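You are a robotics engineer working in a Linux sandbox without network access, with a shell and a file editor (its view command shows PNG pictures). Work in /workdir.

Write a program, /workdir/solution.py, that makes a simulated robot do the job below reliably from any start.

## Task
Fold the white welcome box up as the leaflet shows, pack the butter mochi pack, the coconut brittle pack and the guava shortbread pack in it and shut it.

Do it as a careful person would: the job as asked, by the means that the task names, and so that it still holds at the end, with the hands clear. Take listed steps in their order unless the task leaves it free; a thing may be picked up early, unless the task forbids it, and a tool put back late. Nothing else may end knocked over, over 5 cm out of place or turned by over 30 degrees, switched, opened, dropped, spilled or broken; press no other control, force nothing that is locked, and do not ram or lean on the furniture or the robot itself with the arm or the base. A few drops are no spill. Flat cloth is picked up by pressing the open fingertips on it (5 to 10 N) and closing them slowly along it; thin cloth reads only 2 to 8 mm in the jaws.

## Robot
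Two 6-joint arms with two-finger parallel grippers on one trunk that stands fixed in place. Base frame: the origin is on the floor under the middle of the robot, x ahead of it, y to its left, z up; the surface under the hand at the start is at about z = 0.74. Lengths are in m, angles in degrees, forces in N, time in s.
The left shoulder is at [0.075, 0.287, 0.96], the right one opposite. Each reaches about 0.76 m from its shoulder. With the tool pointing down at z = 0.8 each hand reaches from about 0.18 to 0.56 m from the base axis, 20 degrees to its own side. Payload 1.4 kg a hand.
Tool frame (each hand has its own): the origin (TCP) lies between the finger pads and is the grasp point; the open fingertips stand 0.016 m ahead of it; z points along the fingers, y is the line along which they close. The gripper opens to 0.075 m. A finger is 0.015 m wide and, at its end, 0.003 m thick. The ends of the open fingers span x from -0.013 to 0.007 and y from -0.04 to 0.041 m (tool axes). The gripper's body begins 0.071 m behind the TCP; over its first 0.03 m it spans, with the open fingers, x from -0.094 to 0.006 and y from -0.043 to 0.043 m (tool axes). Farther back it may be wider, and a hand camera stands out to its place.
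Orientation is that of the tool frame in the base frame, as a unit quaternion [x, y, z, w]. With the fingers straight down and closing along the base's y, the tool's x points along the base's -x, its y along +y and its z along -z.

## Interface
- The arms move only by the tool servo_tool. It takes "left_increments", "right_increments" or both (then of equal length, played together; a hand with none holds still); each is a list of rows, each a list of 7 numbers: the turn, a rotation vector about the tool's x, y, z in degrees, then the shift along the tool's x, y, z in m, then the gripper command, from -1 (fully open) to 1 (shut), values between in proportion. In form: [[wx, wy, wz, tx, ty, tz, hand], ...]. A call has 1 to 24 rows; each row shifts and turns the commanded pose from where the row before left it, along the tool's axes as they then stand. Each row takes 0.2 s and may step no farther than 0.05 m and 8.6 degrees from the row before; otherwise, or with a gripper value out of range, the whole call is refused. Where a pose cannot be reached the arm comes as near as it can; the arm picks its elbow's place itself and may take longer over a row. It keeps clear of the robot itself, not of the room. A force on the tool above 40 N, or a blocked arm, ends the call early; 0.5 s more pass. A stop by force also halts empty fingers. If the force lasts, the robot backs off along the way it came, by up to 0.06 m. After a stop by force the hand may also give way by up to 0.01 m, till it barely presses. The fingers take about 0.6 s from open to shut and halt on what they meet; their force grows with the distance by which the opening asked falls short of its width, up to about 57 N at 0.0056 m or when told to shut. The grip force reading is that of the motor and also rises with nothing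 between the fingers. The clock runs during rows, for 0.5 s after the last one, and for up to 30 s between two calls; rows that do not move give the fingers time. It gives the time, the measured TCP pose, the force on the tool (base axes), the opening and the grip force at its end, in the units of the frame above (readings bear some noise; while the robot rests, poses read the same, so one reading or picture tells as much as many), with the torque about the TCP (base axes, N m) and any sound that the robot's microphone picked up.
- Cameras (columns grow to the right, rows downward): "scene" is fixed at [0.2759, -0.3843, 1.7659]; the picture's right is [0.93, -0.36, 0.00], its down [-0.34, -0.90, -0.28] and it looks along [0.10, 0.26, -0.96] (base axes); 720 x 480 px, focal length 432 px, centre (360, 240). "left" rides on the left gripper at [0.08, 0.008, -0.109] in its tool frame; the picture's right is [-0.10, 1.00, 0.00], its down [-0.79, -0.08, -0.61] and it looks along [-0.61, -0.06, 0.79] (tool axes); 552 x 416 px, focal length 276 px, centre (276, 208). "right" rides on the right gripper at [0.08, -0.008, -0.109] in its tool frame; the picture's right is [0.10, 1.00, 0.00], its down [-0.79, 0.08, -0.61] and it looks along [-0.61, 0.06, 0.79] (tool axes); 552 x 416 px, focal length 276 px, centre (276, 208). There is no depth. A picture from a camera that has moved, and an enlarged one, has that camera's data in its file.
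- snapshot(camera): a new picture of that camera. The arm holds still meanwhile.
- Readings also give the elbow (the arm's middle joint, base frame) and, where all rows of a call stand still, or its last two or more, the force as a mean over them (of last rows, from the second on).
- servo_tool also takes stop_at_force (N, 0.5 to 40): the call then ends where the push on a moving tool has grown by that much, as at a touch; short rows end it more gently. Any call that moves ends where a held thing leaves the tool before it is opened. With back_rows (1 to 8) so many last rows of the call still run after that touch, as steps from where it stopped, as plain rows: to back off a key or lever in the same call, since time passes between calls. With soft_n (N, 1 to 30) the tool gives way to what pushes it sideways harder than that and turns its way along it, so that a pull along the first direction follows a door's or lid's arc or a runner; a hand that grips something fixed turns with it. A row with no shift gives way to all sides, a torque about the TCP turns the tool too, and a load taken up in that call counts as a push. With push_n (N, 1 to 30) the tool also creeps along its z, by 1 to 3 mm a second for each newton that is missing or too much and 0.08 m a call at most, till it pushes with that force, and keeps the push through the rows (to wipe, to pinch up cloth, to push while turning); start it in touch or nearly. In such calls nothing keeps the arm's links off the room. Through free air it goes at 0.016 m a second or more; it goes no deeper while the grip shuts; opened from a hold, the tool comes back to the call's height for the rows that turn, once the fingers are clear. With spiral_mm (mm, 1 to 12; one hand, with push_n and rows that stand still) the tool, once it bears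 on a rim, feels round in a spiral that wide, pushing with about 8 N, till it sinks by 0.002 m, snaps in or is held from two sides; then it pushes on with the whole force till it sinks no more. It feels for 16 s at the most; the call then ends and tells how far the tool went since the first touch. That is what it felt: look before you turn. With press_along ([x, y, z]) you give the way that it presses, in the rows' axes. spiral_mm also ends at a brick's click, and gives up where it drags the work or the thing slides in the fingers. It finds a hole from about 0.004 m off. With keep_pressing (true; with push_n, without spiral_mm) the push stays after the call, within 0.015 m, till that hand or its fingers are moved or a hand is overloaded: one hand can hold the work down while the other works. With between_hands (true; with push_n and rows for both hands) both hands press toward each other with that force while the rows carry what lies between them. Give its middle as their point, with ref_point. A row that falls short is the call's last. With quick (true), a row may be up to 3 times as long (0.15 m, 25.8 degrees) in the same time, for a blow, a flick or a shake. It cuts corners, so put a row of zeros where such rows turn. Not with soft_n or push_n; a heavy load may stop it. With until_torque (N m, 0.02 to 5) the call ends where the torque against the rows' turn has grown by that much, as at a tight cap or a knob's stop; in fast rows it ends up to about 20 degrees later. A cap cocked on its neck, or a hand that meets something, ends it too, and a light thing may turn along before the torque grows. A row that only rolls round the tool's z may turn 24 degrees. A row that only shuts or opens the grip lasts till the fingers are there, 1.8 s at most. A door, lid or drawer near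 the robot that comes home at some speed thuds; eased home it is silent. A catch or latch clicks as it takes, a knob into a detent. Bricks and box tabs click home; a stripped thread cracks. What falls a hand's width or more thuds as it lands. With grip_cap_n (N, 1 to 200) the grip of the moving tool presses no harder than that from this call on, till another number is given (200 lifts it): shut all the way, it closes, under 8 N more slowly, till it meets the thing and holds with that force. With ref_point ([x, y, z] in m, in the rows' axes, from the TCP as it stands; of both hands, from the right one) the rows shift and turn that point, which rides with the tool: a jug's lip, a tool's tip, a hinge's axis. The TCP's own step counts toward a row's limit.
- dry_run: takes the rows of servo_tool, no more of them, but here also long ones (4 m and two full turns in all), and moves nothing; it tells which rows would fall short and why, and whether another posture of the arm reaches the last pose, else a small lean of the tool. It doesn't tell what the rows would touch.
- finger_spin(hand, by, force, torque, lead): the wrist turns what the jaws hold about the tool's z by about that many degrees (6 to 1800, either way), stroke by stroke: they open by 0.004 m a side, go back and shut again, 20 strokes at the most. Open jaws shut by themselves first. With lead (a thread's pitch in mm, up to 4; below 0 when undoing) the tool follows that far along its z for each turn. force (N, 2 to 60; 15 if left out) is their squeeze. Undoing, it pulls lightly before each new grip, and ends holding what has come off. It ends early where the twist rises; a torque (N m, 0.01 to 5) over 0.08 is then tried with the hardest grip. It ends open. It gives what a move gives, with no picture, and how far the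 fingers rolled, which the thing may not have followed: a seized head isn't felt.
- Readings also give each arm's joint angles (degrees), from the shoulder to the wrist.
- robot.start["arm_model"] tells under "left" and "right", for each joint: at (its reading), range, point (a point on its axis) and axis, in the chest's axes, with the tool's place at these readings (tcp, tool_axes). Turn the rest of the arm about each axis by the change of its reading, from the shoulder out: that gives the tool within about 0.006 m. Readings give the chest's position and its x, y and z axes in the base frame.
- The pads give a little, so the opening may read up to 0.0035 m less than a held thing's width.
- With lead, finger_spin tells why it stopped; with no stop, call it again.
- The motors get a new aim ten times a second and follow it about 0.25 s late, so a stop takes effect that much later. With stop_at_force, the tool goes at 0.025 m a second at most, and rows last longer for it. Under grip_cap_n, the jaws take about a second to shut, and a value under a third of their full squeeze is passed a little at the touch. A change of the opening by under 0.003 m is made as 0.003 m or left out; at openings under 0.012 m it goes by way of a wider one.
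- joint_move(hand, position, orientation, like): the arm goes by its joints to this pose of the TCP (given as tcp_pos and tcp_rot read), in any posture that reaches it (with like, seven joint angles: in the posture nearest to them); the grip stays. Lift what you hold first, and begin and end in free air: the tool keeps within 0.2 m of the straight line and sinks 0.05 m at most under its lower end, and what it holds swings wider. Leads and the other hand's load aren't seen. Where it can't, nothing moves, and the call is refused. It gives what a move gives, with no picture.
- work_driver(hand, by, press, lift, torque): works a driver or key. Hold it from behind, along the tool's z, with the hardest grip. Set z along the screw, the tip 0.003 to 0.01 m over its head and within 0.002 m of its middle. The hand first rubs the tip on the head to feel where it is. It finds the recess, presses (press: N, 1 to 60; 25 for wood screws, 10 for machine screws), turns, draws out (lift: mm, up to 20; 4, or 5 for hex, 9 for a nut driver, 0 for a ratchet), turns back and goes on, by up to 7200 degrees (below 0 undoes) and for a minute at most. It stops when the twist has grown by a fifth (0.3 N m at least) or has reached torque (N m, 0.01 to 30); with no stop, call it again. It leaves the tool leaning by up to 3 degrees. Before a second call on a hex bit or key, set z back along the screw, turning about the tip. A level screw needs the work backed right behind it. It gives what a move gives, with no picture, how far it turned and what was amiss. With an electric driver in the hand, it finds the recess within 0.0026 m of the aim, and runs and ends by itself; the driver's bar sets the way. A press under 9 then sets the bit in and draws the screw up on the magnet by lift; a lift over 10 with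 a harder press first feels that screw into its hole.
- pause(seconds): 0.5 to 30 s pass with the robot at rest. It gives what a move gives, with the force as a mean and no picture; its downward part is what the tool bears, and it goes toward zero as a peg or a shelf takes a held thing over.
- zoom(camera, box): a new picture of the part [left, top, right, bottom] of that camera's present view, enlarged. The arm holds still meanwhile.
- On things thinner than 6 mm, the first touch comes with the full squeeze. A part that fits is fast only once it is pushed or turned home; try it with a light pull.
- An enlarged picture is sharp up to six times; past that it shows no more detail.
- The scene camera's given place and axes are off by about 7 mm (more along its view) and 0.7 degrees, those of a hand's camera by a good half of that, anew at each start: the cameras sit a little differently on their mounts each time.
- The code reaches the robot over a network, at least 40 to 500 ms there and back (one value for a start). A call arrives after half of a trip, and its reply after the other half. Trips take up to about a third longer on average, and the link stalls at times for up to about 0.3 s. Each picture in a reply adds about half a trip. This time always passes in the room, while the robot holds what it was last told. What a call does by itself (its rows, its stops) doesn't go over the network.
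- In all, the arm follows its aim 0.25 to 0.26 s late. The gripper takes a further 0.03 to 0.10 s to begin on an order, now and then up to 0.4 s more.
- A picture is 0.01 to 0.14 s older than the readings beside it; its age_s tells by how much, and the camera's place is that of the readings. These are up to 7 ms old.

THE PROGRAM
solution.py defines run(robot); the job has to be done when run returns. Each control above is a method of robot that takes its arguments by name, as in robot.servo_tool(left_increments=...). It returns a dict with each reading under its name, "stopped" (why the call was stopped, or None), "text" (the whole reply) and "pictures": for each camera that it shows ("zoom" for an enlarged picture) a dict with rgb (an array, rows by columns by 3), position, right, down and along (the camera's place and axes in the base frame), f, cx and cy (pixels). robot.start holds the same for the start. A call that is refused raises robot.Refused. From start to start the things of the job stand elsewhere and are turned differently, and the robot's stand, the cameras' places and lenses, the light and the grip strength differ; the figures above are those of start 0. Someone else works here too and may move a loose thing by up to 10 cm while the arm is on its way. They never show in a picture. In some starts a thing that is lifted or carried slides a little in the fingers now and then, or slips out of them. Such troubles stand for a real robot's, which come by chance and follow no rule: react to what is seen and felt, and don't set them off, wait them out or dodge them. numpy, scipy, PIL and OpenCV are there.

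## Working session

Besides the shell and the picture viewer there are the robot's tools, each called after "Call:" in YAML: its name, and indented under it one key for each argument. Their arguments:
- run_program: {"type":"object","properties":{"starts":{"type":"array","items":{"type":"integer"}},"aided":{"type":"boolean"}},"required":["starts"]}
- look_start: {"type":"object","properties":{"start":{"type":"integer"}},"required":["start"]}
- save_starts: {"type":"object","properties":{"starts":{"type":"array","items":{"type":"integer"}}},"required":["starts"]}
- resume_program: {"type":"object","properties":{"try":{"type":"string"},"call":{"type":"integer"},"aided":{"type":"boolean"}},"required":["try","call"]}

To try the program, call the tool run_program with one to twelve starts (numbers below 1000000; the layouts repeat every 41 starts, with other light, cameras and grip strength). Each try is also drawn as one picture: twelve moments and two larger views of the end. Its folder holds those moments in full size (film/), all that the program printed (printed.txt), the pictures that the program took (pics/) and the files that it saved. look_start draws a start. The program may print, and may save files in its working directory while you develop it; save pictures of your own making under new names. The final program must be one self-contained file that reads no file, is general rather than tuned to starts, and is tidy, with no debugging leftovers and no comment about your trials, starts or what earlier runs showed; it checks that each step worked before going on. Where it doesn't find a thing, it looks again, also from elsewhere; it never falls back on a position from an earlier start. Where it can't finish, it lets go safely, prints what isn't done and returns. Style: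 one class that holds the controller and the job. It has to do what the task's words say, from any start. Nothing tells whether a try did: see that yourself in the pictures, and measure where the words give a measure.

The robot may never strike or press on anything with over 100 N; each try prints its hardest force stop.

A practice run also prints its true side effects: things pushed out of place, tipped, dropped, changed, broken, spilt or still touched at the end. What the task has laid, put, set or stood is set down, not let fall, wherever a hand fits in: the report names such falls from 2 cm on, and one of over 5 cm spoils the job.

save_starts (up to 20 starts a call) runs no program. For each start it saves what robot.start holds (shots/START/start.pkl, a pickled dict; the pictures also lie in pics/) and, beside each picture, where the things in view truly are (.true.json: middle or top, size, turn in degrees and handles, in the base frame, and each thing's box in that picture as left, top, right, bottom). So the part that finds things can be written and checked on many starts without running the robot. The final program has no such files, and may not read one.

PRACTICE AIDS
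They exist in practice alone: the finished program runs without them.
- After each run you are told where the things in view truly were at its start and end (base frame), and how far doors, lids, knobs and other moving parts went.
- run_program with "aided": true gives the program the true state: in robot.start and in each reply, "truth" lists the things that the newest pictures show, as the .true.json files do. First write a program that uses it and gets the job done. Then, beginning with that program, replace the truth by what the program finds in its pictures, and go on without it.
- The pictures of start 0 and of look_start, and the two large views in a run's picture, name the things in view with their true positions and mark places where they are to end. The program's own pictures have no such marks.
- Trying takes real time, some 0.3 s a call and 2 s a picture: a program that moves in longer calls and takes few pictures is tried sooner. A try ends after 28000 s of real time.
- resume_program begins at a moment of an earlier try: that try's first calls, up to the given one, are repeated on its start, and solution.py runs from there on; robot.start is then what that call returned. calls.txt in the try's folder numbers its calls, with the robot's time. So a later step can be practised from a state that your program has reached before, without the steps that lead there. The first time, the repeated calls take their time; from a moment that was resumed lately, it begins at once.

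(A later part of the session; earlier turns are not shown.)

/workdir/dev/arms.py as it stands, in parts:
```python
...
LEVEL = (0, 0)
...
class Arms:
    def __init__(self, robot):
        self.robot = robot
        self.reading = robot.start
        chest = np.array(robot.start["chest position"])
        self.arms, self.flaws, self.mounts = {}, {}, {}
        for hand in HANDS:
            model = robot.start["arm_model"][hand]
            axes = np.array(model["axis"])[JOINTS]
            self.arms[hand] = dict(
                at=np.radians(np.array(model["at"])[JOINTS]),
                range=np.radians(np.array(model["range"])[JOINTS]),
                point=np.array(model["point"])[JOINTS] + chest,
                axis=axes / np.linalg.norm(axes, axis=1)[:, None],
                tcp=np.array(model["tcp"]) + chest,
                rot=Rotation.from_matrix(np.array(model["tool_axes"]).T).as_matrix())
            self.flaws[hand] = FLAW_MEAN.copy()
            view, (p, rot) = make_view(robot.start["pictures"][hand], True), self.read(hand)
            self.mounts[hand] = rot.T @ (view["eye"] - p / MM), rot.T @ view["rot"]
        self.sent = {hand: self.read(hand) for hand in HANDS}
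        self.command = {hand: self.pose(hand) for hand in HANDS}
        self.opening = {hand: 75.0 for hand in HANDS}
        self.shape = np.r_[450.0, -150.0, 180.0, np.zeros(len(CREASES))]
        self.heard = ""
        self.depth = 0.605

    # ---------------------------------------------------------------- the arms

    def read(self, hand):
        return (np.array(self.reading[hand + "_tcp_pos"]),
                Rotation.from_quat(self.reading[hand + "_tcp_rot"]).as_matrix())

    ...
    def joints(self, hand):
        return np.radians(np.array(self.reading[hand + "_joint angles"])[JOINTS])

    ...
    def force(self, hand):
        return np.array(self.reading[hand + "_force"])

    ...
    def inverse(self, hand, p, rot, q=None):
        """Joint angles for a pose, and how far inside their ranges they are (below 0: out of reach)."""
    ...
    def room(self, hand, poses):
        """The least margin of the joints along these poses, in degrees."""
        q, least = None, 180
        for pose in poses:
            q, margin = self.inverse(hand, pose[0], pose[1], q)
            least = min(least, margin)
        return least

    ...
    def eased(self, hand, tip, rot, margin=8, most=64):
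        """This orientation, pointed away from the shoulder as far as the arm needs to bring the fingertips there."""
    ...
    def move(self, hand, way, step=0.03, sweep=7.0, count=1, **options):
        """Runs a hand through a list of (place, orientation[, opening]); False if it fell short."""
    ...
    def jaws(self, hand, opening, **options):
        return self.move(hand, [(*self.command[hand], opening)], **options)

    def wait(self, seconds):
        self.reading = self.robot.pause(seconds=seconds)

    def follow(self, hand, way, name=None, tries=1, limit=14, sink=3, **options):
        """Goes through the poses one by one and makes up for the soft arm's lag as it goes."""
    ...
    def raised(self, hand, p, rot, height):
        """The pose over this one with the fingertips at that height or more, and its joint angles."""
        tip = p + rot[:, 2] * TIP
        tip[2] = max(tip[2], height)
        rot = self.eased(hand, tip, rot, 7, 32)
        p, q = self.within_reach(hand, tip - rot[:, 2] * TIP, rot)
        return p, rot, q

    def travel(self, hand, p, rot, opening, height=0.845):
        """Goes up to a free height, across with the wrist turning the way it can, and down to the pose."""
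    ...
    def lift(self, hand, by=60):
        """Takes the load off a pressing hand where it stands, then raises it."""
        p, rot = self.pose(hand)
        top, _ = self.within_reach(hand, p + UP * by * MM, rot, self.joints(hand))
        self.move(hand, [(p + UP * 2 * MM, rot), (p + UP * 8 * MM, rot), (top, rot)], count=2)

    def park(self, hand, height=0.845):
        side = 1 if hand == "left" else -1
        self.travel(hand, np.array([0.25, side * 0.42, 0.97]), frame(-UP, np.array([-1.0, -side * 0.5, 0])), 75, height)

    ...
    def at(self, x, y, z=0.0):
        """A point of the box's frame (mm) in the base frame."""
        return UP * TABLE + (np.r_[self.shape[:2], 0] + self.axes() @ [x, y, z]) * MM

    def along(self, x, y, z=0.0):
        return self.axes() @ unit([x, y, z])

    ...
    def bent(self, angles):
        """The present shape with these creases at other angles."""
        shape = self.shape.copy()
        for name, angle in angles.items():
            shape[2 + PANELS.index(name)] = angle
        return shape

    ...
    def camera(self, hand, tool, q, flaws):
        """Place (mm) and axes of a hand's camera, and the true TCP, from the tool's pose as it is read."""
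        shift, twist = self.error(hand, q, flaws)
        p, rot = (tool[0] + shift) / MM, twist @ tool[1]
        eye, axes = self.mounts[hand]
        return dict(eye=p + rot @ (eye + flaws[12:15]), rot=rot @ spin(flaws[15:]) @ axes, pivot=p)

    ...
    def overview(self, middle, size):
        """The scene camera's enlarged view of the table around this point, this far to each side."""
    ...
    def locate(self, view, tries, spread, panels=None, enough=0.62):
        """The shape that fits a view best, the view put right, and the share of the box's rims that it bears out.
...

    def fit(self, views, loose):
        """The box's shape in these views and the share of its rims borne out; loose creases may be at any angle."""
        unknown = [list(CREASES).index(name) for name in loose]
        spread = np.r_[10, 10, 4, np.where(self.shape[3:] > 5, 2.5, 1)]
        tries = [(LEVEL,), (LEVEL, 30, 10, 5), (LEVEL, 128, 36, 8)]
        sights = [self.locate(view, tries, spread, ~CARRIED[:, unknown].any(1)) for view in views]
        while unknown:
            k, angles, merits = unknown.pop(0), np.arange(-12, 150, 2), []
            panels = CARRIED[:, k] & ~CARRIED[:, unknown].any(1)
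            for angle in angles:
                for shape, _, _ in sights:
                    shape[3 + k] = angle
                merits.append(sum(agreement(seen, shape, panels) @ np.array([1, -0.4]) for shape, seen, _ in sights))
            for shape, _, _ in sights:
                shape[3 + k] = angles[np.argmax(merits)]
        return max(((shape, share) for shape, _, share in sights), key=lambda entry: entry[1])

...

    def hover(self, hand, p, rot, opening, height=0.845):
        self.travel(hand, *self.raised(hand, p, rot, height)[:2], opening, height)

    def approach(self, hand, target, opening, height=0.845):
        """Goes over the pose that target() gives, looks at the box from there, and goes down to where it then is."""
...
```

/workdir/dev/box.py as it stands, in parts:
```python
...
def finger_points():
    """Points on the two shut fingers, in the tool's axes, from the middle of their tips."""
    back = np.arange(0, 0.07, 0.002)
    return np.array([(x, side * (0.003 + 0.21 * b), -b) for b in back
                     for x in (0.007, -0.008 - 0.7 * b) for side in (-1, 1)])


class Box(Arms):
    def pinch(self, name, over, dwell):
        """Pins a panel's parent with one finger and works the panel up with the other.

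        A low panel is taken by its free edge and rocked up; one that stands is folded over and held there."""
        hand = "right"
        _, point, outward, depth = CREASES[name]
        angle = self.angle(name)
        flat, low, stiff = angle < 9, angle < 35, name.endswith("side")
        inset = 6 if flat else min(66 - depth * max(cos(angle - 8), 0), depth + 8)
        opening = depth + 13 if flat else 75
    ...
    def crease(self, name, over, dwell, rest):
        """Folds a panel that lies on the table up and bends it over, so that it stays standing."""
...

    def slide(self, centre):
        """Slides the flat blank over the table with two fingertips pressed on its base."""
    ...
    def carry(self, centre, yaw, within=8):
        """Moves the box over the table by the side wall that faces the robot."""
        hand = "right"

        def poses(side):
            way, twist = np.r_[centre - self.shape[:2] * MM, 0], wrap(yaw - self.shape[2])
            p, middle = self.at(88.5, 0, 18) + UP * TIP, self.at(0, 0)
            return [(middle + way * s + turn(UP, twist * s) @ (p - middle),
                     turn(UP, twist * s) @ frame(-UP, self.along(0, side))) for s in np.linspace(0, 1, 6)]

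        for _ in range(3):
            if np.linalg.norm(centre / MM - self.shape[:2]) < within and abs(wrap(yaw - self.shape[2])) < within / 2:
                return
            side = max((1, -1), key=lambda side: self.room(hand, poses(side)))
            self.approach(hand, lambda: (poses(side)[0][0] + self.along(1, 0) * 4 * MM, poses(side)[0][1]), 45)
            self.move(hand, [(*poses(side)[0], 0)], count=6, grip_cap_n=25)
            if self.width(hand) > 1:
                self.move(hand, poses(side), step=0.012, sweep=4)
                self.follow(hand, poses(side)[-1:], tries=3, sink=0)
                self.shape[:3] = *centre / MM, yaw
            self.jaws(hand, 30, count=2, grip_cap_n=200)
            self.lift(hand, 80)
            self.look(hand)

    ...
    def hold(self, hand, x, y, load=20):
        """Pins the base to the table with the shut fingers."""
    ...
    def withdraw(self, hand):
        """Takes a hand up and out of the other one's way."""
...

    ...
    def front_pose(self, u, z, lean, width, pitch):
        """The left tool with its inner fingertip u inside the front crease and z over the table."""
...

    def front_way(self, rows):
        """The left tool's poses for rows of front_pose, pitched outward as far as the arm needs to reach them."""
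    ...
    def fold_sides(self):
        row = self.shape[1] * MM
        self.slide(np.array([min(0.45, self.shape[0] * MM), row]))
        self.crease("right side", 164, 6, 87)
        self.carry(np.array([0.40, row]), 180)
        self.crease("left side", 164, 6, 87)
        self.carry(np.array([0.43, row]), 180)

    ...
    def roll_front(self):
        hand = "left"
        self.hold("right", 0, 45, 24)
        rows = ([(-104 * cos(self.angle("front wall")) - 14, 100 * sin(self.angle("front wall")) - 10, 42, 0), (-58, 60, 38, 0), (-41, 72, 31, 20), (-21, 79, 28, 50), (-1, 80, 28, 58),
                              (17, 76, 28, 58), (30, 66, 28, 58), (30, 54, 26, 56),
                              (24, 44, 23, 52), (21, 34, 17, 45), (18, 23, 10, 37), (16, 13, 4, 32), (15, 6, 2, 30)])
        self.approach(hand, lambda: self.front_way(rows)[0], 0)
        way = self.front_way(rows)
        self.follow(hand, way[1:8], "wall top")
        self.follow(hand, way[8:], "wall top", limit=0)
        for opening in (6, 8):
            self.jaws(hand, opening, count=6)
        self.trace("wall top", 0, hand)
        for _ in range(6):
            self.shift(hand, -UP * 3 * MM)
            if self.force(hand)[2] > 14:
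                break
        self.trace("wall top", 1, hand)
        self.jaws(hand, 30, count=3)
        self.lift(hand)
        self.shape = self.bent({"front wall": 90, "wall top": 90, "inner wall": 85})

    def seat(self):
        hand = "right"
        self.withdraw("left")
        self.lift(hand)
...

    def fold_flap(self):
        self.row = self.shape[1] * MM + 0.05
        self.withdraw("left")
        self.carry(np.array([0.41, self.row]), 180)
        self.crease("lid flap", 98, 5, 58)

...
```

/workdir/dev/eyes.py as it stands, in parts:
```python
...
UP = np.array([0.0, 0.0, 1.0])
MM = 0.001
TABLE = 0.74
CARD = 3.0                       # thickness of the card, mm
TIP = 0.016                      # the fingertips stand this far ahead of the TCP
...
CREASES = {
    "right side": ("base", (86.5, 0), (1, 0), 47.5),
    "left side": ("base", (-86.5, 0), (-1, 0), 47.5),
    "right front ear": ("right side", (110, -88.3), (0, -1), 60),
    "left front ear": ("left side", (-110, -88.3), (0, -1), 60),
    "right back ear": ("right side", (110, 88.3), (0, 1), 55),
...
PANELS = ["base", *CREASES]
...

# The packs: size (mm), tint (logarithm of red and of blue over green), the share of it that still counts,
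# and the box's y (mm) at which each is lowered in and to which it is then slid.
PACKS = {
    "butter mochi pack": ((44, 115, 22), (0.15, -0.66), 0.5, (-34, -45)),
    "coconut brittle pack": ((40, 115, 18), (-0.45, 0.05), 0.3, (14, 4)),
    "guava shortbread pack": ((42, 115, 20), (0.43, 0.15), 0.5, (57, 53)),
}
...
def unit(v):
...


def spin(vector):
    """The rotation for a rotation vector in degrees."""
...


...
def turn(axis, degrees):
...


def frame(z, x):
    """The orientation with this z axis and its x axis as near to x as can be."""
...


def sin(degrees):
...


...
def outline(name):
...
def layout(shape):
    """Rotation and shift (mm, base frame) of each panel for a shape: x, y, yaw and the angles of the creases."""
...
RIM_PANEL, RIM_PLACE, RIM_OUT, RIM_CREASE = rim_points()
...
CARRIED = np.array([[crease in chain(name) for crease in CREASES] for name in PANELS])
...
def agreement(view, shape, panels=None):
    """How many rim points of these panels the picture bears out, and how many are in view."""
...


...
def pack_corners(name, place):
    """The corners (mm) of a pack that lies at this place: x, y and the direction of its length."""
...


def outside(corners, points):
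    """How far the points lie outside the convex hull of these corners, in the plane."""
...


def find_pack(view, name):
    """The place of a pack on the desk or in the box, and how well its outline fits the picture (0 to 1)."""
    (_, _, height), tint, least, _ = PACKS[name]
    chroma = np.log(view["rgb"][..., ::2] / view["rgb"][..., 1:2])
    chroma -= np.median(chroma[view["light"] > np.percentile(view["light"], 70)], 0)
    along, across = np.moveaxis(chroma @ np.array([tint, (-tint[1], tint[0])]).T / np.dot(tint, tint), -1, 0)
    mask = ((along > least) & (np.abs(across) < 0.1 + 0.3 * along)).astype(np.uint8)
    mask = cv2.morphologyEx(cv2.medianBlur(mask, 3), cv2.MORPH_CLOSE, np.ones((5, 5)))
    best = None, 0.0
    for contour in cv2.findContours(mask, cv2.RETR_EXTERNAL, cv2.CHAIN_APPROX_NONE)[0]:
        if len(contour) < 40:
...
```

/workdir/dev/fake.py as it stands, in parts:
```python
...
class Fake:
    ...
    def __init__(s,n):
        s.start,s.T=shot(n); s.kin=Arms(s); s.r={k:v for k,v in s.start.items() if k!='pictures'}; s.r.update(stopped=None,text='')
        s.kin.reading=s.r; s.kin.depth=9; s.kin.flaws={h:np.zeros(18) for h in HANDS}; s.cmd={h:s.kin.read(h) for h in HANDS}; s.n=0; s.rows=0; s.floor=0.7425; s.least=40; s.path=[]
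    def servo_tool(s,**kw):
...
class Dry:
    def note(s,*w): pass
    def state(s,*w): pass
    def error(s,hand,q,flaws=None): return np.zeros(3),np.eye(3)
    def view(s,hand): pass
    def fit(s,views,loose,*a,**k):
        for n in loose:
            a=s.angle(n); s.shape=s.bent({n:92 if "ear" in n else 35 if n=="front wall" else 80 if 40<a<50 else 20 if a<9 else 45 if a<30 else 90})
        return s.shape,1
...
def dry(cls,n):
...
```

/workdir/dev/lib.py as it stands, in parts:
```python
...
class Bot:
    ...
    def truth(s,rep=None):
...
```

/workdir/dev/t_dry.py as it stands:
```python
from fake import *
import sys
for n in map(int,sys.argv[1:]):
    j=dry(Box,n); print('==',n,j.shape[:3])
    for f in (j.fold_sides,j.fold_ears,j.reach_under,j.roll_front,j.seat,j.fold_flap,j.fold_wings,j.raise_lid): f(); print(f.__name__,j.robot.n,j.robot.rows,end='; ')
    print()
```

View /workdir/pics/t.png

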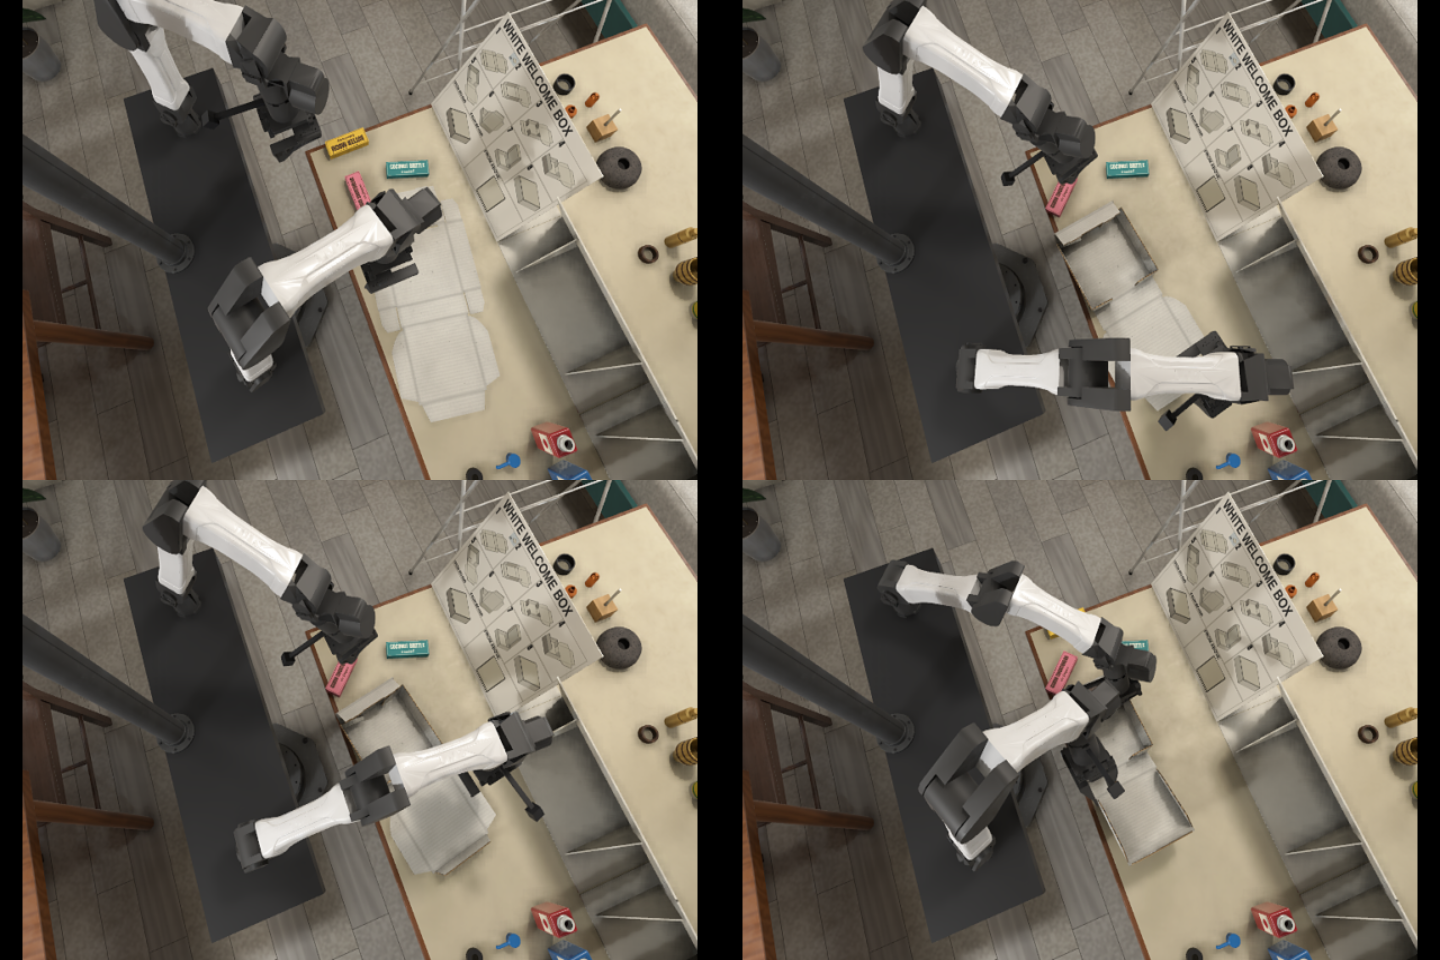

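```bash
cd /workdir/dev; cp box.py box_v1.py; cp arms.py arms_v2.py; python - <<'E'
s=open('eyes.py').read()
s=s.replace('''# The packs: size (mm), tint (logarithm of red and of blue over green), the share of it that still counts,
# and the box's y (mm) at which each is lowered in and to which it is then slid.''','''# The packs: size (mm), tint (logarithm of red and of blue over green) and the share of that tint which still counts.''')
s=s.replace(', 0.5, (-34, -45))',', 0.5)').replace(', 0.3, (14, 4))',', 0.3)').replace(', 0.5, (57, 53))',', 0.5)').replace('tint, least, _ = PACKS[name]','tint, least = PACKS[name]')
open('eyes.py','w').write(s)

s=open('arms.py').read()
i,j=s.index('    def fit(self, views, loose):'),s.index('    def hover(self')
s=s[:i]+'''    def fit(self, view, loose):
        """The box's shape in a view and the share of its rims borne out; loose creases may be at any angle."""
        unknown = [list(CREASES).index(name) for name in loose]
        spread = np.r_[10, 10, 4, np.where(self.shape[3:] > 5, 2.5, 1)]
        tries = [(LEVEL,), (LEVEL, 30, 10, 5), (LEVEL, 128, 36, 8)]
        shape, seen, share = self.locate(view, tries, spread, ~CARRIED[:, unknown].any(1))
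        while unknown:
            k, angles, merits = unknown.pop(0), np.arange(-12, 150, 2), []
            for angle in angles:
                shape[3 + k] = angle
                good, total = agreement(seen, shape, CARRIED[:, k] & ~CARRIED[:, unknown].any(1))
                merits.append(good - 0.4 * total)
            shape[3 + k] = angles[np.argmax(merits)]
        return shape, share

    def glance(self, hand, *loose, least=0.58):
        """Takes the box's shape from the hand's picture, if that shows it plainly."""
        shape, share = self.fit(self.view(hand), loose)
        if share > least:
            self.shape = shape
        return share > least

    def look(self, hand, *loose):
        """Finds the box in the hand's picture, if need be from higher up and from other sides."""
        if self.glance(hand, *loose):
            return
        side = 1 if hand == "right" else -1
        for x, roll, least in ((0, 0, 0.55), (60, 50, 0.5), (0, -40, 0.45)):
            rot = frame(-UP, turn(UP, side * roll) @ [-1, 0, 0])
            self.hover(hand, self.at(x, side * 100, 210), rot, self.opening[hand], 0.93)
            if self.glance(hand, *loose, least=least):
                return
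        raise RuntimeError("the box is not to be made out")

'''+s[j:]
s=s.replace('''        self.depth = 0.605
''','''        self.depth = 0.605
        self.places = {}
        self.row = 0.0
''')
open('arms.py','w').write(s)

s=open('runner.py').read()
s=s.replace('''    def fit(s,views,loose,*a,**k):
        prior=s.shape.copy(); out=super().fit(views,loose,*a,**k); view=views[0]; shape,share=out[:2]''','''    def fit(s,view,loose,*a,**k):
        prior=s.shape.copy(); out=super().fit(view,loose,*a,**k); views=[view]; shape,share=out[:2]''')
s=s.replace("    def view(s,hand):",'''    def spot_packs(s,view):
        seen=super().spot_packs(view)
        for n in seen:
            t=s.robot.truth.get(n); p=s.places[n]
            print(' P%s(%d,%d,%d)'%(n[0],*p[:2],p[2]%180)+('e(%d,%d,%d)'%(*(p[:2]-np.array(t['centre'][:2])*1000),(p[2]-t.get('yaw',0))%180-90) if t else ''),end='')
        return seen
    def view(s,hand):''')
open('runner.py','w').write(s)

s=open('box.py').read()
s=s.replace('''

class Box(Arms):''','''

def gripper_points(opening):
    """Points on the gripper and its camera (mm), in the tool's axes, from the middle of the fingertips."""
    fingers = [(x, side * (opening / 2 + 3 + 0.21 * b), -b) for b in range(0, 90, 3)
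               for x in np.linspace(7, -10 - 0.9 * b, 5) for side in (-1, 1)]
    return np.array(fingers + [(x, y, -112) for x in range(40, 101, 5) for y in (-22, 22)])


def pack_pose(place, grip, up=0.0):
    """The tool's pose for a pack at this place; the grip is its pitch, its lean and its shift along the pack."""
    pitch, lean, shift = grip
    axes = turn(UP, place[2])
    rot = axes @ spin([lean, 0, 0]) @ spin([0, -pitch, 0]) @ frame(-UP, np.array([1.0, 0, 0]))
    height = 7 + 28 * abs(sin(lean)) + 8 * abs(sin(pitch)) + up
    return (np.r_[place[:2], height] + axes @ [shift, 0, 0]) * MM + UP * TABLE - rot[:, 2] * TIP, rot


class Box(Arms):''')
s=s.replace('''        row = self.shape[1] * MM
        self.slide(''','''        self.survey(PACKS)
        rows = [row for row in self.shape[1] - np.arange(0, 41, 10) if row == self.shape[1] or row > -250]
        row = max(rows, key=lambda row: min(self.gap(np.array([400, row, 180])), 6)) * MM
        self.note("row", row)
        self.slide(''')
i=s.index('    def fold_flap(self):')
s=s[:i]+'''    # ---------------------------------------------------------------- packing

    def spot_packs(self, view):
        """Notes the places of the packs that a view shows plainly, and gives their names."""
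        found = {name: find_pack(view, name) for name in PACKS}
        seen = {name: place for name, (place, share) in found.items() if share > 0.75}
        self.places.update(seen)
        return set(seen)

    def survey(self, names):
        """Looks for these packs with the left hand from several sides, and last with the scene camera."""
        missing = set(names)
        for x, y, roll in ((0.47, 270, 0), (0.44, 330, 60), (0.44, 170, -60), (0.44, 60, 0)):
            spot = np.array([x, (self.shape[1] + y) * MM, 0.94])
            self.hover("left", spot, frame(-UP, turn(UP, roll) @ [-1, 0, 0]), 75)
            missing -= self.spot_packs(self.view("left"))
            if not missing:
                break
        self.park("left")
        if missing:
            missing -= self.spot_packs(self.overview(np.array([0.45, 0.0, TABLE]), (300, 380)))
        if missing:
            raise RuntimeError("the %s is not to be seen" % " and the ".join(missing))

    def gap(self, goal):
        """How near (mm) the flat blank comes to the packs on its way to this place and turn."""
        way = np.linspace(self.shape[:3], goal, 8)
        rims = np.vstack([RIM_PLACE @ turn(UP, yaw)[:2, :2].T + (x, y) for x, y, yaw in way])
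        return min(outside(pack_corners(*entry)[:4, :2], rims).min() for entry in self.places.items())

    def footprint(self, name):
        """The corners of a pack in the box's frame (mm)."""
        return (pack_corners(name, self.places[name])[:4, :2] - self.shape[:2]) @ self.axes()[:2, :2]

    def stowed(self, name):
        """Whether a pack lies square in the box, clear of where the lid's wings and flap will go."""
        x, y = self.footprint(name).T
        return np.abs(x).max() < 75 and -82 < y.min() and y.max() < 90 and np.ptp(y) < PACKS[name][0][0] + 20

    def slot(self, name):
        """The places where a pack is lowered into the box, behind those that lie there, and to which it is slid."""
        behind = max([-75] + [self.footprint(other)[:, 1].max() for other in PACKS if other != name and self.stowed(other)])
        half = PACKS[name][0][0] / 2
        ys = min(behind + 18 + half, 80 - half), min(behind + 7 + half, 80 - half)
        return [np.r_[self.at(-3, y)[:2] / MM, self.shape[2]] for y in ys]

    def clearance(self, name, pose, opening):
        """How far (mm) the gripper stays from the box and from the packs other than this one."""
        points = (pose[0] + pose[1][:, 2] * TIP) / MM + gripper_points(opening) @ pose[1].T
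        gaps = []
        for panel, rot, shift in zip(PANELS, *layout(self.shape)):
            local = (points - shift) @ rot
            gaps.append(np.maximum(outside(outline(panel), local[:, :2]), np.abs(local[:, 2] - CARD / 2) - CARD / 2).min())
        for other in set(PACKS) - {name}:
            corners = pack_corners(other, self.places[other])
            gaps.append(np.maximum(outside(corners[:4, :2], points[:, :2]), points[:, 2] - corners[4, 2]).min())
        return min(gaps)

    def pack_way(self, start, goal, grip):
        """The tool's poses that carry a pack from place to place: low over the desk, higher over the box's walls."""
        places = np.linspace(start, goal, 3 + int(max(np.linalg.norm((goal - start)[:2]) / 25, abs(goal - start)[2] / 20)))
        near = np.array([outside(pack_corners(next(iter(PACKS)), place)[:4, :2], self.walls()).min() < 35
                         or np.linalg.norm(place[:2] - self.shape[:2]) < 100 for place in places])
        return [pack_pose(place, grip, 61 if high else 32) for place, high in zip(places, near)]

    def walls(self):
        """Points (mm) along the tray's walls."""
        return np.array([self.at(*point)[:2] / MM for s in range(-90, 91, 10) for point in ((s, -92), (s, 90), (88, s), (-88, s))])

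    def route(self, name, hand, goal, pitches, leans):
        """The plainest grip, with the pack's turn at both ends, by which this hand can take it to the goal."""
        width, options = PACKS[name][0][0], []
        for grip in [(pitch, lean, shift) for pitch in pitches for lean in leans for shift in (0, -20, 20)]:
            for flip in (0, 180):
                start = self.places[name] + [0, 0, flip]
                if self.room(hand, [pack_pose(start, grip)]) < 5:
                    continue
                free = self.clearance(name, pack_pose(start, grip, CARD * self.stowed(name)), width + 18)
                cost = np.abs(grip) @ [0.1, 0.25, 0.12] + 0.8 * max(0, 6 - free)
                twist = (goal[2] - start[2] + 90) % 180 - 90
                options += [(cost + abs(more) / 180, grip, start, np.r_[goal[:2], start[2] + more])
                            for more in (twist, twist - 180 * np.sign(twist)) if free > -2]
        for _, grip, start, end in sorted(options, key=lambda option: option[0]):
            last = pack_pose(end, grip, CARD)
            if (self.room(hand, [last]) > 5 and self.clearance(name, last, width + 2) > 1
                    and self.room(hand, [pack_pose(start, grip), *self.pack_way(start, end, grip), last]) > 4):
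                return grip, start, end
        return None

    def plan(self, name):
        """A hand and a route for a pack: into the box, or else to the free spot before it, which both hands reach."""
        stage = np.r_[self.at(0, -150)[:2] / MM, self.shape[2]]
        taken = any(outside(pack_corners(other, self.places[other])[:4, :2], pack_corners(name, stage)[:4, :2]).min() < 12
                    for other in set(PACKS) - {name})
        ways = [(hand, self.slot(name)[0], (0, 10, -10, 20), (0,)) for hand in ("right", "left")]
        if not taken and np.linalg.norm(self.places[name][:2] - stage[:2]) > 25:
            ways.append(("left", stage, (0, 10, -10, 20, -20, 30, 40), (0, 8, -8, 16, -16)))
        for way in ways:
            route = self.route(name, *way)
            if route:
                return way[0], *route
        return None

    def transfer(self, name, hand, grip, start, end):
        """Takes a pack with a light grip and sets it down at the end of its route."""
        width = PACKS[name][0][0]
        floor = CARD * (np.abs(self.footprint(name).mean(0)).max() < 80)
        self.travel(hand, *pack_pose(start, grip, 50), width + 18)
        self.follow(hand, [pack_pose(start, grip, floor + up) for up in (36, 24, 10, 0)], "descent")
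        self.move(hand, [(*self.command[hand], 0)], count=8, grip_cap_n=5)
        self.note("held %.1f" % self.width(hand), self.reading[hand + "_grip_force"])
        if abs(self.width(hand) - width) < 6 and self.move(hand, self.pack_way(start, end, grip), step=0.015, sweep=5):
            ends = [end]
            if np.linalg.norm(end[:2] - self.shape[:2]) < 90:
                self.glance(hand)
                ends = [np.r_[place[:2], end[2] + (place[2] - end[2] + 90) % 180 - 90] for place in self.slot(name)]
            way = [(ends[0], up) for up in (61, 45, 28)] * (len(ends) - 1) + [(ends[0], 12), (ends[-1], 6)]
            self.follow(hand, [pack_pose(place, grip, up) for place, up in way], "descent", tries=2)
            self.follow(hand, [pack_pose(ends[-1], grip, 2 * (len(ends) - 1) - 0.5)], "descent", tries=2)
            self.note("w %.1f F %.0f" % (self.width(hand), self.force(hand)[2]))
            self.places[name] = ends[-1]
        self.jaws(hand, min(75, max(self.width(hand), width) + 7), count=4)
        self.lift(hand, 70)
        self.hover(hand, *self.command[hand], 75)

    def pack(self):
        """Puts the packs in the box in their order; one that blocks the way goes first."""
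        self.withdraw("right")
        self.survey(PACKS)
        for _ in range(24):
            left = [name for name in PACKS if not self.stowed(name)]
            name, plan = next(((name, plan) for name in left for plan in [self.plan(name)] if plan), (None, None))
            if not plan:
                break
            hand, grip, start, _ = plan
            self.note(name, hand, grip, start, plan[3])
            self.aside("left" if hand == "right" else "right")
            self.hover(hand, *pack_pose(start, grip), 75)
            if name in self.spot_packs(self.view(hand)):
                plan = self.plan(name)
                if not plan or plan[0] != hand or np.linalg.norm(self.places[name][:2] - start[:2]) > 25:
                    continue
                self.transfer(name, *plan)
                self.glance(hand)
                if name in self.spot_packs(self.view(hand)):
                    self.note(self.footprint(name).mean(0))
                    print()
                    continue
            self.aside("right")
            self.survey([name])
        if left:
            raise RuntimeError("the %s could not be packed" % " and the ".join(left))

    def aside(self, hand):
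        """Parks a hand unless it is far from the box and the packs."""
        if self.pose(hand)[0][1] * (1 if hand == "left" else -1) < 0.36:
            self.park(hand)

    # ---------------------------------------------------------------- shutting

    def fold_flap(self):
        self.row = np.clip(-0.08, self.shape[1] * MM + 0.05, self.shape[1] * MM + 0.12)
        self.aside("left")
        self.carry(np.array([0.41, self.row]), 180)
        self.crease("lid flap", 98, 5, 56)

    def fold_wings(self):
        self.carry(np.array([0.41, self.row]), 180)
        self.crease("left lid wing", 174, 0.5, 87)
        self.carry(np.array([0.44, self.row]), 180)
        self.crease("right lid wing", 174, 0.5, 87)

    def lid_point(self, wall, lid, x, s, out):
        """A point s from the lid's crease and so far out from its inner face, at these angles."""
        rot, shift = (part[PANELS.index("lid")] for part in layout(self.bent({"back wall": wall, "lid": lid})))
        return (rot @ [x, CREASES["lid"][1][1] + s, CARD / 2 + out] + shift) * MM

    def steady(self):
        """Sets the shut left fingers against the front wall, so that the box cannot slide while the lid goes up."""
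        rows = [(-18, 35, 40, 0), (-10, 25, 40, 0), (-3, 25, 40, 0)]
        self.approach("left", lambda: self.front_way(rows)[0], 0)
        self.follow("left", self.front_way(rows)[1:], "lid")

    def raise_lid(self):
        """Stands the back wall and the lid up by the near wing, which swivels between the fingers, so that they stay raised."""
        hand = "right"

        def pose(wall, lean):
            rot = turn(self.along(1, 0), lean * wall / 85) @ frame(-UP, self.along(0, 1))
            return self.lid_point(wall, 0, 82, 105, 28), rot

        self.steady()
        for _ in range(3):
            first, angles = self.angle("back wall"), np.linspace(self.angle("back wall"), 85, 7)
            lean = next((lean for lean in range(55, 25, -5) if self.room(hand, [pose(a, lean) for a in angles]) > 6), 25)
            self.note("lean", lean)
            self.approach(hand, lambda: pose(first, lean), 36, 0.87)
            self.jaws(hand, 0, count=5, grip_cap_n=14)
            if self.width(hand) > 1:
                self.follow(hand, [pose(a, lean) for a in angles[1:]], "lid")
                self.wait(4)
                self.follow(hand, [pose(a, lean) for a in (65, 45)], "lid")
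            self.jaws(hand, 36, count=3, grip_cap_n=200)
            p, rot = self.command[hand]
            self.move(hand, [(p - rot[:, 2] * 50 * MM, rot)])
            self.hover(hand, *pose(30, lean), 36, 0.94)
            self.look(hand, "back wall")
            if self.angle("back wall") > 13:
                return
        raise RuntimeError("the lid would not stay raised")

    def lid_pose(self, wall, lid, clear=0.0):
        """The right tool with its shut fingers on the lid's outer face."""
        total = wall + lid
        rot = turn(self.along(1, 0), np.interp(total, (15, 50, 90, 160), (-50, -42, -25, -28))) @ frame(-UP, self.along(1, 0))
        s = np.interp(total, (15, 45, 90, 150), (150, 140, 120, 95))
        hinge = self.lid_point(wall, lid, 0, 0, 0)
        out, normal = unit(self.lid_point(wall, lid, 0, 1, 0) - hinge), unit(self.lid_point(wall, lid, 0, 0, 1) - hinge)
        rot = self.eased("right", hinge + out * s * MM + UP * 0.03, rot)
        near = finger_points() @ rot.T
        near = near[near @ out < (174 - s) * MM + max(0, np.min(near @ out))]
        tip = hinge + out * s * MM - normal * ((CARD / 2 + clear) * MM + np.max(near @ normal))
        return tip - rot[:, 2] * TIP, rot

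    def swing_lid(self):
        """Goes under the raised lid with the right fingers and pushes it over, till it stands ajar over the box."""
        hand, wall, lid = "right", self.angle("back wall"), self.angle("lid")
        p, rot = self.lid_pose(wall, lid, 10)
        self.travel(hand, p + self.along(0, 1) * 42 * MM, rot, 0, 0.91)
        self.follow(hand, [(p, rot)], "lid")
        self.follow(hand, [self.lid_pose(wall + (90 - wall) * s, lid + (30 - lid) * s) for s in np.linspace(0, 1, 8)], "lid")
        self.follow(hand, [self.lid_pose(90, a) for a in (40, 50, 58, 66)], "lid")
        self.shape = self.bent({"back wall": 90, "lid": 66})

    def tuck_way(self, rows):
        """The left tool's poses for rows of: y and z of the outer fingertip, y of the inner one, the lid's slope under it."""
        def pose(y, z, inner, slope, pitch):
            top = 51.2 + (91.5 - inner) * np.tan(np.radians(slope))
            lean, width = np.degrees(np.arctan2(top - z, inner - y)), np.hypot(top - z, inner - y)
            return self.front_pose(inner + 91.5, top + 7.5 * sin(pitch), lean, width, pitch)

        for pitch in range(0, 44, 4):
            way = [pose(*row, pitch) for row in rows]
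            if self.room("left", way) > 7:
                break
        self.note("pitch", pitch)
        return way

    def shut_lid(self):
        """One left finger holds the lid down while the other tucks the flap in; the right fingers back the box up."""
        rows = [(-190, 122, -122, 24), (-119, 120, -51, 33), (-118, 98, -48, 26), (-118, 80, -47, 20),
                (-96, 66, -35, 18.5), (-80, 61, -26, 17.5), (-68, 60, -20, 17),
                (-70, 59, -20, 13), (-77, 59, -22, 9), (-88, 60, -26, 4), (-100, 57, -31, 0)]
        p, rot = self.pose("left")
        self.move("left", [(p + UP * 2 * MM, rot), (p - rot[:, 2] * 60 * MM, rot)], count=2)
        self.travel("left", *self.tuck_way(rows)[0], 0.88)
        self.glance("left", "lid")
        way = self.tuck_way(rows)
        self.follow("left", way[1:4], "lid")
        self.state()
        p, rot = self.pose("right")
        self.move("right", [(p + UP * 25 * MM, rot), (p + UP * 25 * MM + self.along(0, 1) * 0.1, rot)])
        rot = self.eased("right", self.at(0, 100, 80), turn(self.along(1, 0), -35) @ frame(-UP, self.along(1, 0)))
        self.follow("right", [(self.at(0, y, z) - rot[:, 2] * TIP, rot) for y, z in ((125, 60), (118, 38), (104, 38), (95, 38))], "lid")
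        self.state()
        self.follow("left", way[4:7], "lid", tries=2)
        self.follow("left", way[7:], "lid")
        self.state()
        self.wait(8)
        self.lift("left", 80)
        self.shift("right", self.along(0, 1) * 0.03)
        self.lift("right", 80)
        self.shape = self.bent({"lid": 90, "lid flap": 88})
        self.park("right")
        self.wait(20)
        self.look("left", "lid")
'''
s=s.replace('''        self.hold("right", 0, 45, 24)
''','''        self.hold("right", 0, 45, 24)
        self.heard = ""
''')
s=s.replace('''        self.lift(hand)
        self.look(hand)

    # ---------------------------------------------------------------- packing''','''        self.lift(hand)
        if "click" not in self.heard:
            raise RuntimeError("the front wall's tabs did not click home")
        self.look(hand)

    # ---------------------------------------------------------------- packing''')
s=s.replace('''self.approach(hand, lambda: (poses(side)[0][0] + self.along(1, 0) * 4 * MM, poses(side)[0][1]), 45)''','''self.approach(hand, lambda: (poses(side)[0][0] + self.along(1, 0) * 6 * MM, poses(side)[0][1]), 40)''')
open('box.py','w').write(s)

s=open('fake.py').read()
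s=s.replace('def fit(s,views,loose,*a,**k):','def spot_packs(s,view):\n        for k in PACKS:\n            t=s.robot.T[k]; s.places.setdefault(k,np.r_[np.array(t["centre"][:2])/MM,t["yaw"]+90])\n        return set(PACKS)\n    def fit(s,views,loose,*a,**k):')
s=s.replace('''35 if n=="front wall" else''','''35 if n=="front wall" else 19 if n=="back wall" else a if n=="lid" else''')
s=s.replace("s.least=40;","s.least=42;")
open('fake.py','w').write(s)
open('t_dry.py','w').write('''from fake import *
import sys,time
class B(Box):
    def seat(s): s.heard='click'; super().seat()
    def transfer(s,name,*plan): print(name[0],plan[0],plan[1],plan[2].round(),plan[3].round(),end=' | '); super().transfer(name,*plan)
import builtins,box; box.print=lambda *a:None
for n in map(int,sys.argv[1:]):
    j=dry(B,n); print('==',n,j.shape[:3]); t=time.time()
    for f in (j.fold_sides,j.fold_ears,j.reach_under,j.roll_front,j.seat,j.pack,j.fold_flap,j.fold_wings,j.raise_lid,j.swing_lid,j.shut_lid):
        try: f()
        except RuntimeError as e: print('FAIL',e)
        print(f.__name__,j.robot.n,'%.0fs'%(time.time()-t),end='; ')
    print()
''')
E
(python t_dry.py 5 18 1 > /tmp/a.txt 2>&1 &  python t_dry.py 8 19 0 > /tmp/b.txt 2>&1; wait); cat /tmp/a.txt /tmp/b.txt | cut -c1-900
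```

```text
== 5 [ 519. -190.  170.]
fold_sides 217 2s; fold_ears 313 2s; reach_under 334 3s; roll_front 366 3s; seat 378 3s; b left (-10, 0, 0) [431. 134. 181.] [430. -40. 180.] | b right (0, 0, 0) [430. -40. 180.] [ 433. -155.  180.] | c left (-10, 0, 0) [577. 183. 171.] [430. -40. 180.] | !! left call 418 row 4 of 6 margin -0.7 [13. 78. 14. 77. 91.  4.] [0.6 0.2 0.8] ['travel', 'transfer', 'transfer', 'pack', '<module>']
!! left call 418 row 5 of 6 margin -1.4 [13. 79. 14. 77. 91.  4.] [0.6 0.2 0.8] ['travel', 'transfer', 'transfer', 'pack', '<module>']
!! left call 419 row 0 of 2 margin -0.6 [13. 80. 14. 76. 91.  4.] [0.6 0.2 0.8] ['follow', 'transfer', 'transfer', 'pack', '<module>']
!! left call 419 row 1 of 2 margin -0.1 [13. 80. 14. 75. 91.  4.] [0.6 0.2 0.8] ['follow', 'transfer', 'transfer', 'pack', '<module>']
c right (0, 0, 0) [430. -40. 180.] [ 433. -204.  180.] | g left (-20, 0, 0) [583.  83. 172.] [430. -40. 180.] | g right (-10, 0, 0) [430. -40. 180.] [ 433. -249.  180.] | pack 484 14s; fold_flap 548 15s; fold_wings 708 16s; raise_lid 735 16s; swing_lid 749 16s; shut_lid 770 16s; 
== 18 [ 485. -260.  156.]
fold_sides 217 1s; fold_ears 313 3s; reach_under 334 3s; roll_front 366 4s; seat 378 4s; b right (-10, 0, 20) [436.  80. 174.] [ 433. -225.  180.] | g right (0, 0, 0) [444.  -1. 180.] [ 433. -275.  180.] | FAIL the coconut brittle pack could not be packed
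pack 419 8s; fold_flap 483 9s; fold_wings 642 10s; raise_lid 669 10s; swing_lid 683 10s; shut_lid 704 11s; 
== 1 [462. -87. 145.]
fold_sides 217 2s; fold_ears 313 2s; reach_under 334 3s; roll_front 366 3s; !! left call 367 row 2 of 7 margin -0.3 [38. 79. 14. 86. 88. 39.] [ 0.4 -0.   0.8] ['lift', 'withdraw', 'seat', 'seat', '<module>']
!! left call 367 row 3 of 7 margin -0.7 [38. 79. 14. 86. 88. 39.] [ 0.4 -0.   0.8] ['lift', 'withdraw', 'seat', 'seat', '<module>']
seat 378 3s; b left (0, 0, 0) [425. 216. 176.] [430.  23. 180.] | b right (0, 0, 0) [430.  23. 180.] [433. -92. 180.] | c left (0, -8, 0) [582. 191. 441.] [430.  23. 540.] | c right (0, 0, 0) [430.  23. 540.] [ 433. -141.  540.] | g left (0, 0, 0) [419. 141. 179.] [430.  23. 180.] | g right (-10, 0, 0) [430.  23. 180.] [ 433. -186.  180.] | pack 483 13s; fold_flap 547 14s; fold_wings 707 15s; raise_lid 734 15s; swing_lid 748 15s; shut_lid 769 15s; 
== 8 [ 493. -238.  167.]
fold_sides 217 2s; fold_ears 313 3s; reach_under 334 3s; roll_front 366 4s; seat 378 4s; b right (0, 0, 0) [378.  78. 171.] [ 433. -213.  180.] | c left (-20, 0, 0) [573.  80. 203.] [430. -98. 180.] | c right (0, 0, 0) [430. -98. 180.] [ 433. -262.  180.] | g right (-10, 0, 0) [356.  -4. 165.] [ 433. -307.  180.] | pack 454 9s; fold_flap 518 9s; fold_wings 677 10s; raise_lid 704 10s; swing_lid 718 11s; shut_lid 739 11s; 
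== 19 [424. -77. 195.]
!! right call 117 row 7 of 18 margin -55.9 [ 23.  53. 144. -88.  95. 113.] [ 0.5 -0.1  0.8] ['travel', 'hover', 'pinch', 'crease', 'fold_sides']
!! right call 118 row 0 of 22 margin -70.2 [ 23.  58. 144. -88.  95. 113.] [ 0.5 -0.1  0.8] ['travel', 'hover', 'pinch', 'crease', 'fold_sides']
!! right call 119 row 0 of 20 margin -62.6 [ 23.  61. 146. -88.  94. 113.] [ 0.4 -0.1  0.8] ['travel', 'hover', 'pinch', 'crease', 'fold_sides']
!! right call 120 row 0 of 24 margin -60.5 [ 23.  62. 149. -88.  94. 114.] [ 0.4 -0.1  0.8] ['travel', 'hover', 'approach', 'pinch', 'crease']
!! right call 121 row 0 of 24 margin -60.7 [ 23.  62. 153. -88.  94. 114.] [ 0.4 -0.1  0.8] ['travel', 'hover', 'approach', 'pinch', 'crease']
!! right call 122 row 0 of 24 margin -62.5 [ 23.  62. 158. -88.  93. 114.] [ 0.4 -0.1  0.7] ['travel', 'hover', 'approach', 'pinch', 'crease']
!! right call 123 row 0 of 24 margin -65.8 [ 22.  61. 164. -88.  93. 115.] [ 0.4 -0.1  0.7] ['travel', 'approach', 'pinch', 'crease', 'fold_sides']
!! right call 124 row 0 of 24 margin -56.1 [ 22.  61. 169. -88.  92. 115.] [ 0.3 -0.2  0.7] ['travel', 'approach', 'pinch', 'crease', 'fold_sides']
!! right call 125 row 0 of 24 margin -61.9 [ 21.  61. 175. -88.  91. 115.] [ 0.3 -0.2  0.7] ['travel', 'approach', 'pinch', 'crease', 'fold_sides']
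!! right call 126 row 0 of 24 margin -22.4 [ 25.  56. 174. -82.  95. 118.] [ 0.3 -0.2  0.7] ['follow', 'approach', 'pinch', 'crease', 'fold_sides']
!! right call 127 row 0 of 24 margin -32.6 [ 28.  52. 173. -76.  98. 118.] [ 0.3 -0.2  0.7] ['follow', 'approach', 'pinch', 'crease', 'fold_sides']
!! right call 128 row 0 of 24 margin -31.9 [ 30.  48. 171. -70. 101. 118.] [ 0.3 -0.2  0.7] ['follow', 'approach', 'pinch', 'crease', 'fold_sides']
!! right call 129 row 0 of 24 margin -31.4 [ 33.  45. 170. -64. 104. 118.] [ 0.3 -0.2  0.7] ['follow', 'approach', 'pinch', 'crease', 'fold_sides']
fold_sides 201 3s; fold_ears 296 4s; reach_under 317 4s; roll_front 349 4s; seat 361 4s; b left (-10, 0, 0) [336. 244. 161.] [433. -42. 180.] | c left (0, 0, 0) [468. 259. 240.] [430.  73. 180.] | c right (-10, 0, 0) [430.  73. 180.] [433. -91. 180.] | g left (0, 0, 0) [439. 164. 180.] [430.  73. 180.] | g right (-10, 0, 0) [430.  73. 180.] [ 433. -136.  180.] | pack 452 12s; fold_flap 516 12s; fold_wings 673 14s; raise_lid 699 14s; swing_lid 713 14s; shut_lid 734 14s; 
== 0 [ 503. -211.  170.]
fold_sides 217 1s; fold_ears 313 2s; reach_under 334 2s; roll_front 366 3s; seat 378 3s; b left (-20, -8, 0) [438. 161. 180.] [430. -71. 180.] | b right (0, 0, -20) [430. -71. 180.] [ 433. -186.  180.] | c left (-20, -8, 20) [566.  30. 161.] [430. -71. 180.] | c right (0, 0, -20) [430. -71. 180.] [ 433. -235.  180.] | g right (-10, 0, 0) [418.  14. 270.] [ 433. -280.  180.] | pack 468 12s; fold_flap 532 12s; fold_wings 691 13s; raise_lid 718 14s; swing_lid 732 14s; shut_lid 753 14s; 
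```

```bash
cd /workdir/dev; cat > /tmp/d.py <<'E'
import sys; sys.path.insert(0,'/workdir/dev')
from fake import *
class B(Box):
    def travel(s,hand,p,rot,opening,height=0.845):
        if 112<s.robot.n<118:
            a=s.raised(hand,*s.pose(hand),height); b=s.raised(hand,p,rot,height)
            print(s.robot.n,np.degrees(s.joints(hand)).round(),np.degrees(a[2]).round(),np.degrees(b[2]).round(),s.pose(hand)[0].round(3),a[0].round(3),b[0].round(3),s.inverse(hand,*a[:2])[1],s.inverse(hand,*b[:2])[1],s.inverse(hand,p,rot)[1])
        return super().travel(hand,p,rot,opening,height)
    def note(s,*w): print(*w)
j=dry(B,19); print(np.degrees(j.arms['right']['range']).T.round()); j.fold_sides()
E
python /tmp/d.py | grep -v '^$' | head -20 | cut -c1-250
```

```text
[[-148.  -88.    2.  -88.    2. -118.]
 [ 173.  118.  175.   88.  178.  118.]]
116 [ 28.  35. 119.   3. 106. 111.] [ 28.  19. 143. -34. 107. 111.] [ 19.  31. 131. -38.  85. 112.] [ 0.5 -0.1  0.8] [ 0.5 -0.1  0.9] [ 0.5 -0.1  0.9] 7.003699815337131 5.671514216315259 6.939048370172638
!! right call 117 row 7 of 18 margin -55.9 [ 23.  53. 144. -88.  95. 113.] [ 0.5 -0.1  0.8] ['travel', 'travel', 'hover', 'pinch', 'crease']
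!! right call 118 row 0 of 22 margin -70.2 [ 23.  58. 144. -88.  95. 113.] [ 0.5 -0.1  0.8] ['travel', 'travel', 'hover', 'pinch', 'crease']
!! right call 119 row 0 of 20 margin -62.6 [ 23.  61. 146. -88.  94. 113.] [ 0.4 -0.1  0.8] ['travel', 'travel', 'hover', 'pinch', 'crease']
!! right call 120 row 0 of 24 margin -60.5 [ 23.  62. 149. -88.  94. 114.] [ 0.4 -0.1  0.8] ['travel', 'travel', 'hover', 'approach', 'pinch']
!! right call 121 row 0 of 24 margin -60.7 [ 23.  62. 153. -88.  94. 114.] [ 0.4 -0.1  0.8] ['travel', 'travel', 'hover', 'approach', 'pinch']
!! right call 122 row 0 of 24 margin -62.5 [ 23.  62. 158. -88.  93. 114.] [ 0.4 -0.1  0.7] ['travel', 'travel', 'hover', 'approach', 'pinch']
!! right call 123 row 0 of 24 margin -65.8 [ 22.  61. 164. -88.  93. 115.] [ 0.4 -0.1  0.7] ['travel', 'travel', 'approach', 'pinch', 'crease']
!! right call 124 row 0 of 24 margin -56.1 [ 22.  61. 169. -88.  92. 115.] [ 0.3 -0.2  0.7] ['travel', 'travel', 'approach', 'pinch', 'crease']
!! right call 125 row 0 of 24 margin -61.9 [ 21.  61. 175. -88.  91. 115.] [ 0.3 -0.2  0.7] ['travel', 'travel', 'approach', 'pinch', 'crease']
!! right call 126 row 0 of 24 margin -22.4 [ 25.  56. 174. -82.  95. 118.] [ 0.3 -0.2  0.7] ['follow', 'approach', 'pinch', 'crease', 'fold_sides']
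!! right call 127 row 0 of 24 margin -32.6 [ 28.  52. 173. -76.  98. 118.] [ 0.3 -0.2  0.7] ['follow', 'approach', 'pinch', 'crease', 'fold_sides']
!! right call 128 row 0 of 24 margin -31.9 [ 30.  48. 171. -70. 101. 118.] [ 0.3 -0.2  0.7] ['follow', 'approach', 'pinch', 'crease', 'fold_sides']
!! right call 129 row 0 of 24 margin -31.4 [ 33.  45. 170. -64. 104. 118.] [ 0.3 -0.2  0.7] ['follow', 'approach', 'pinch', 'crease', 'fold_sides']
```

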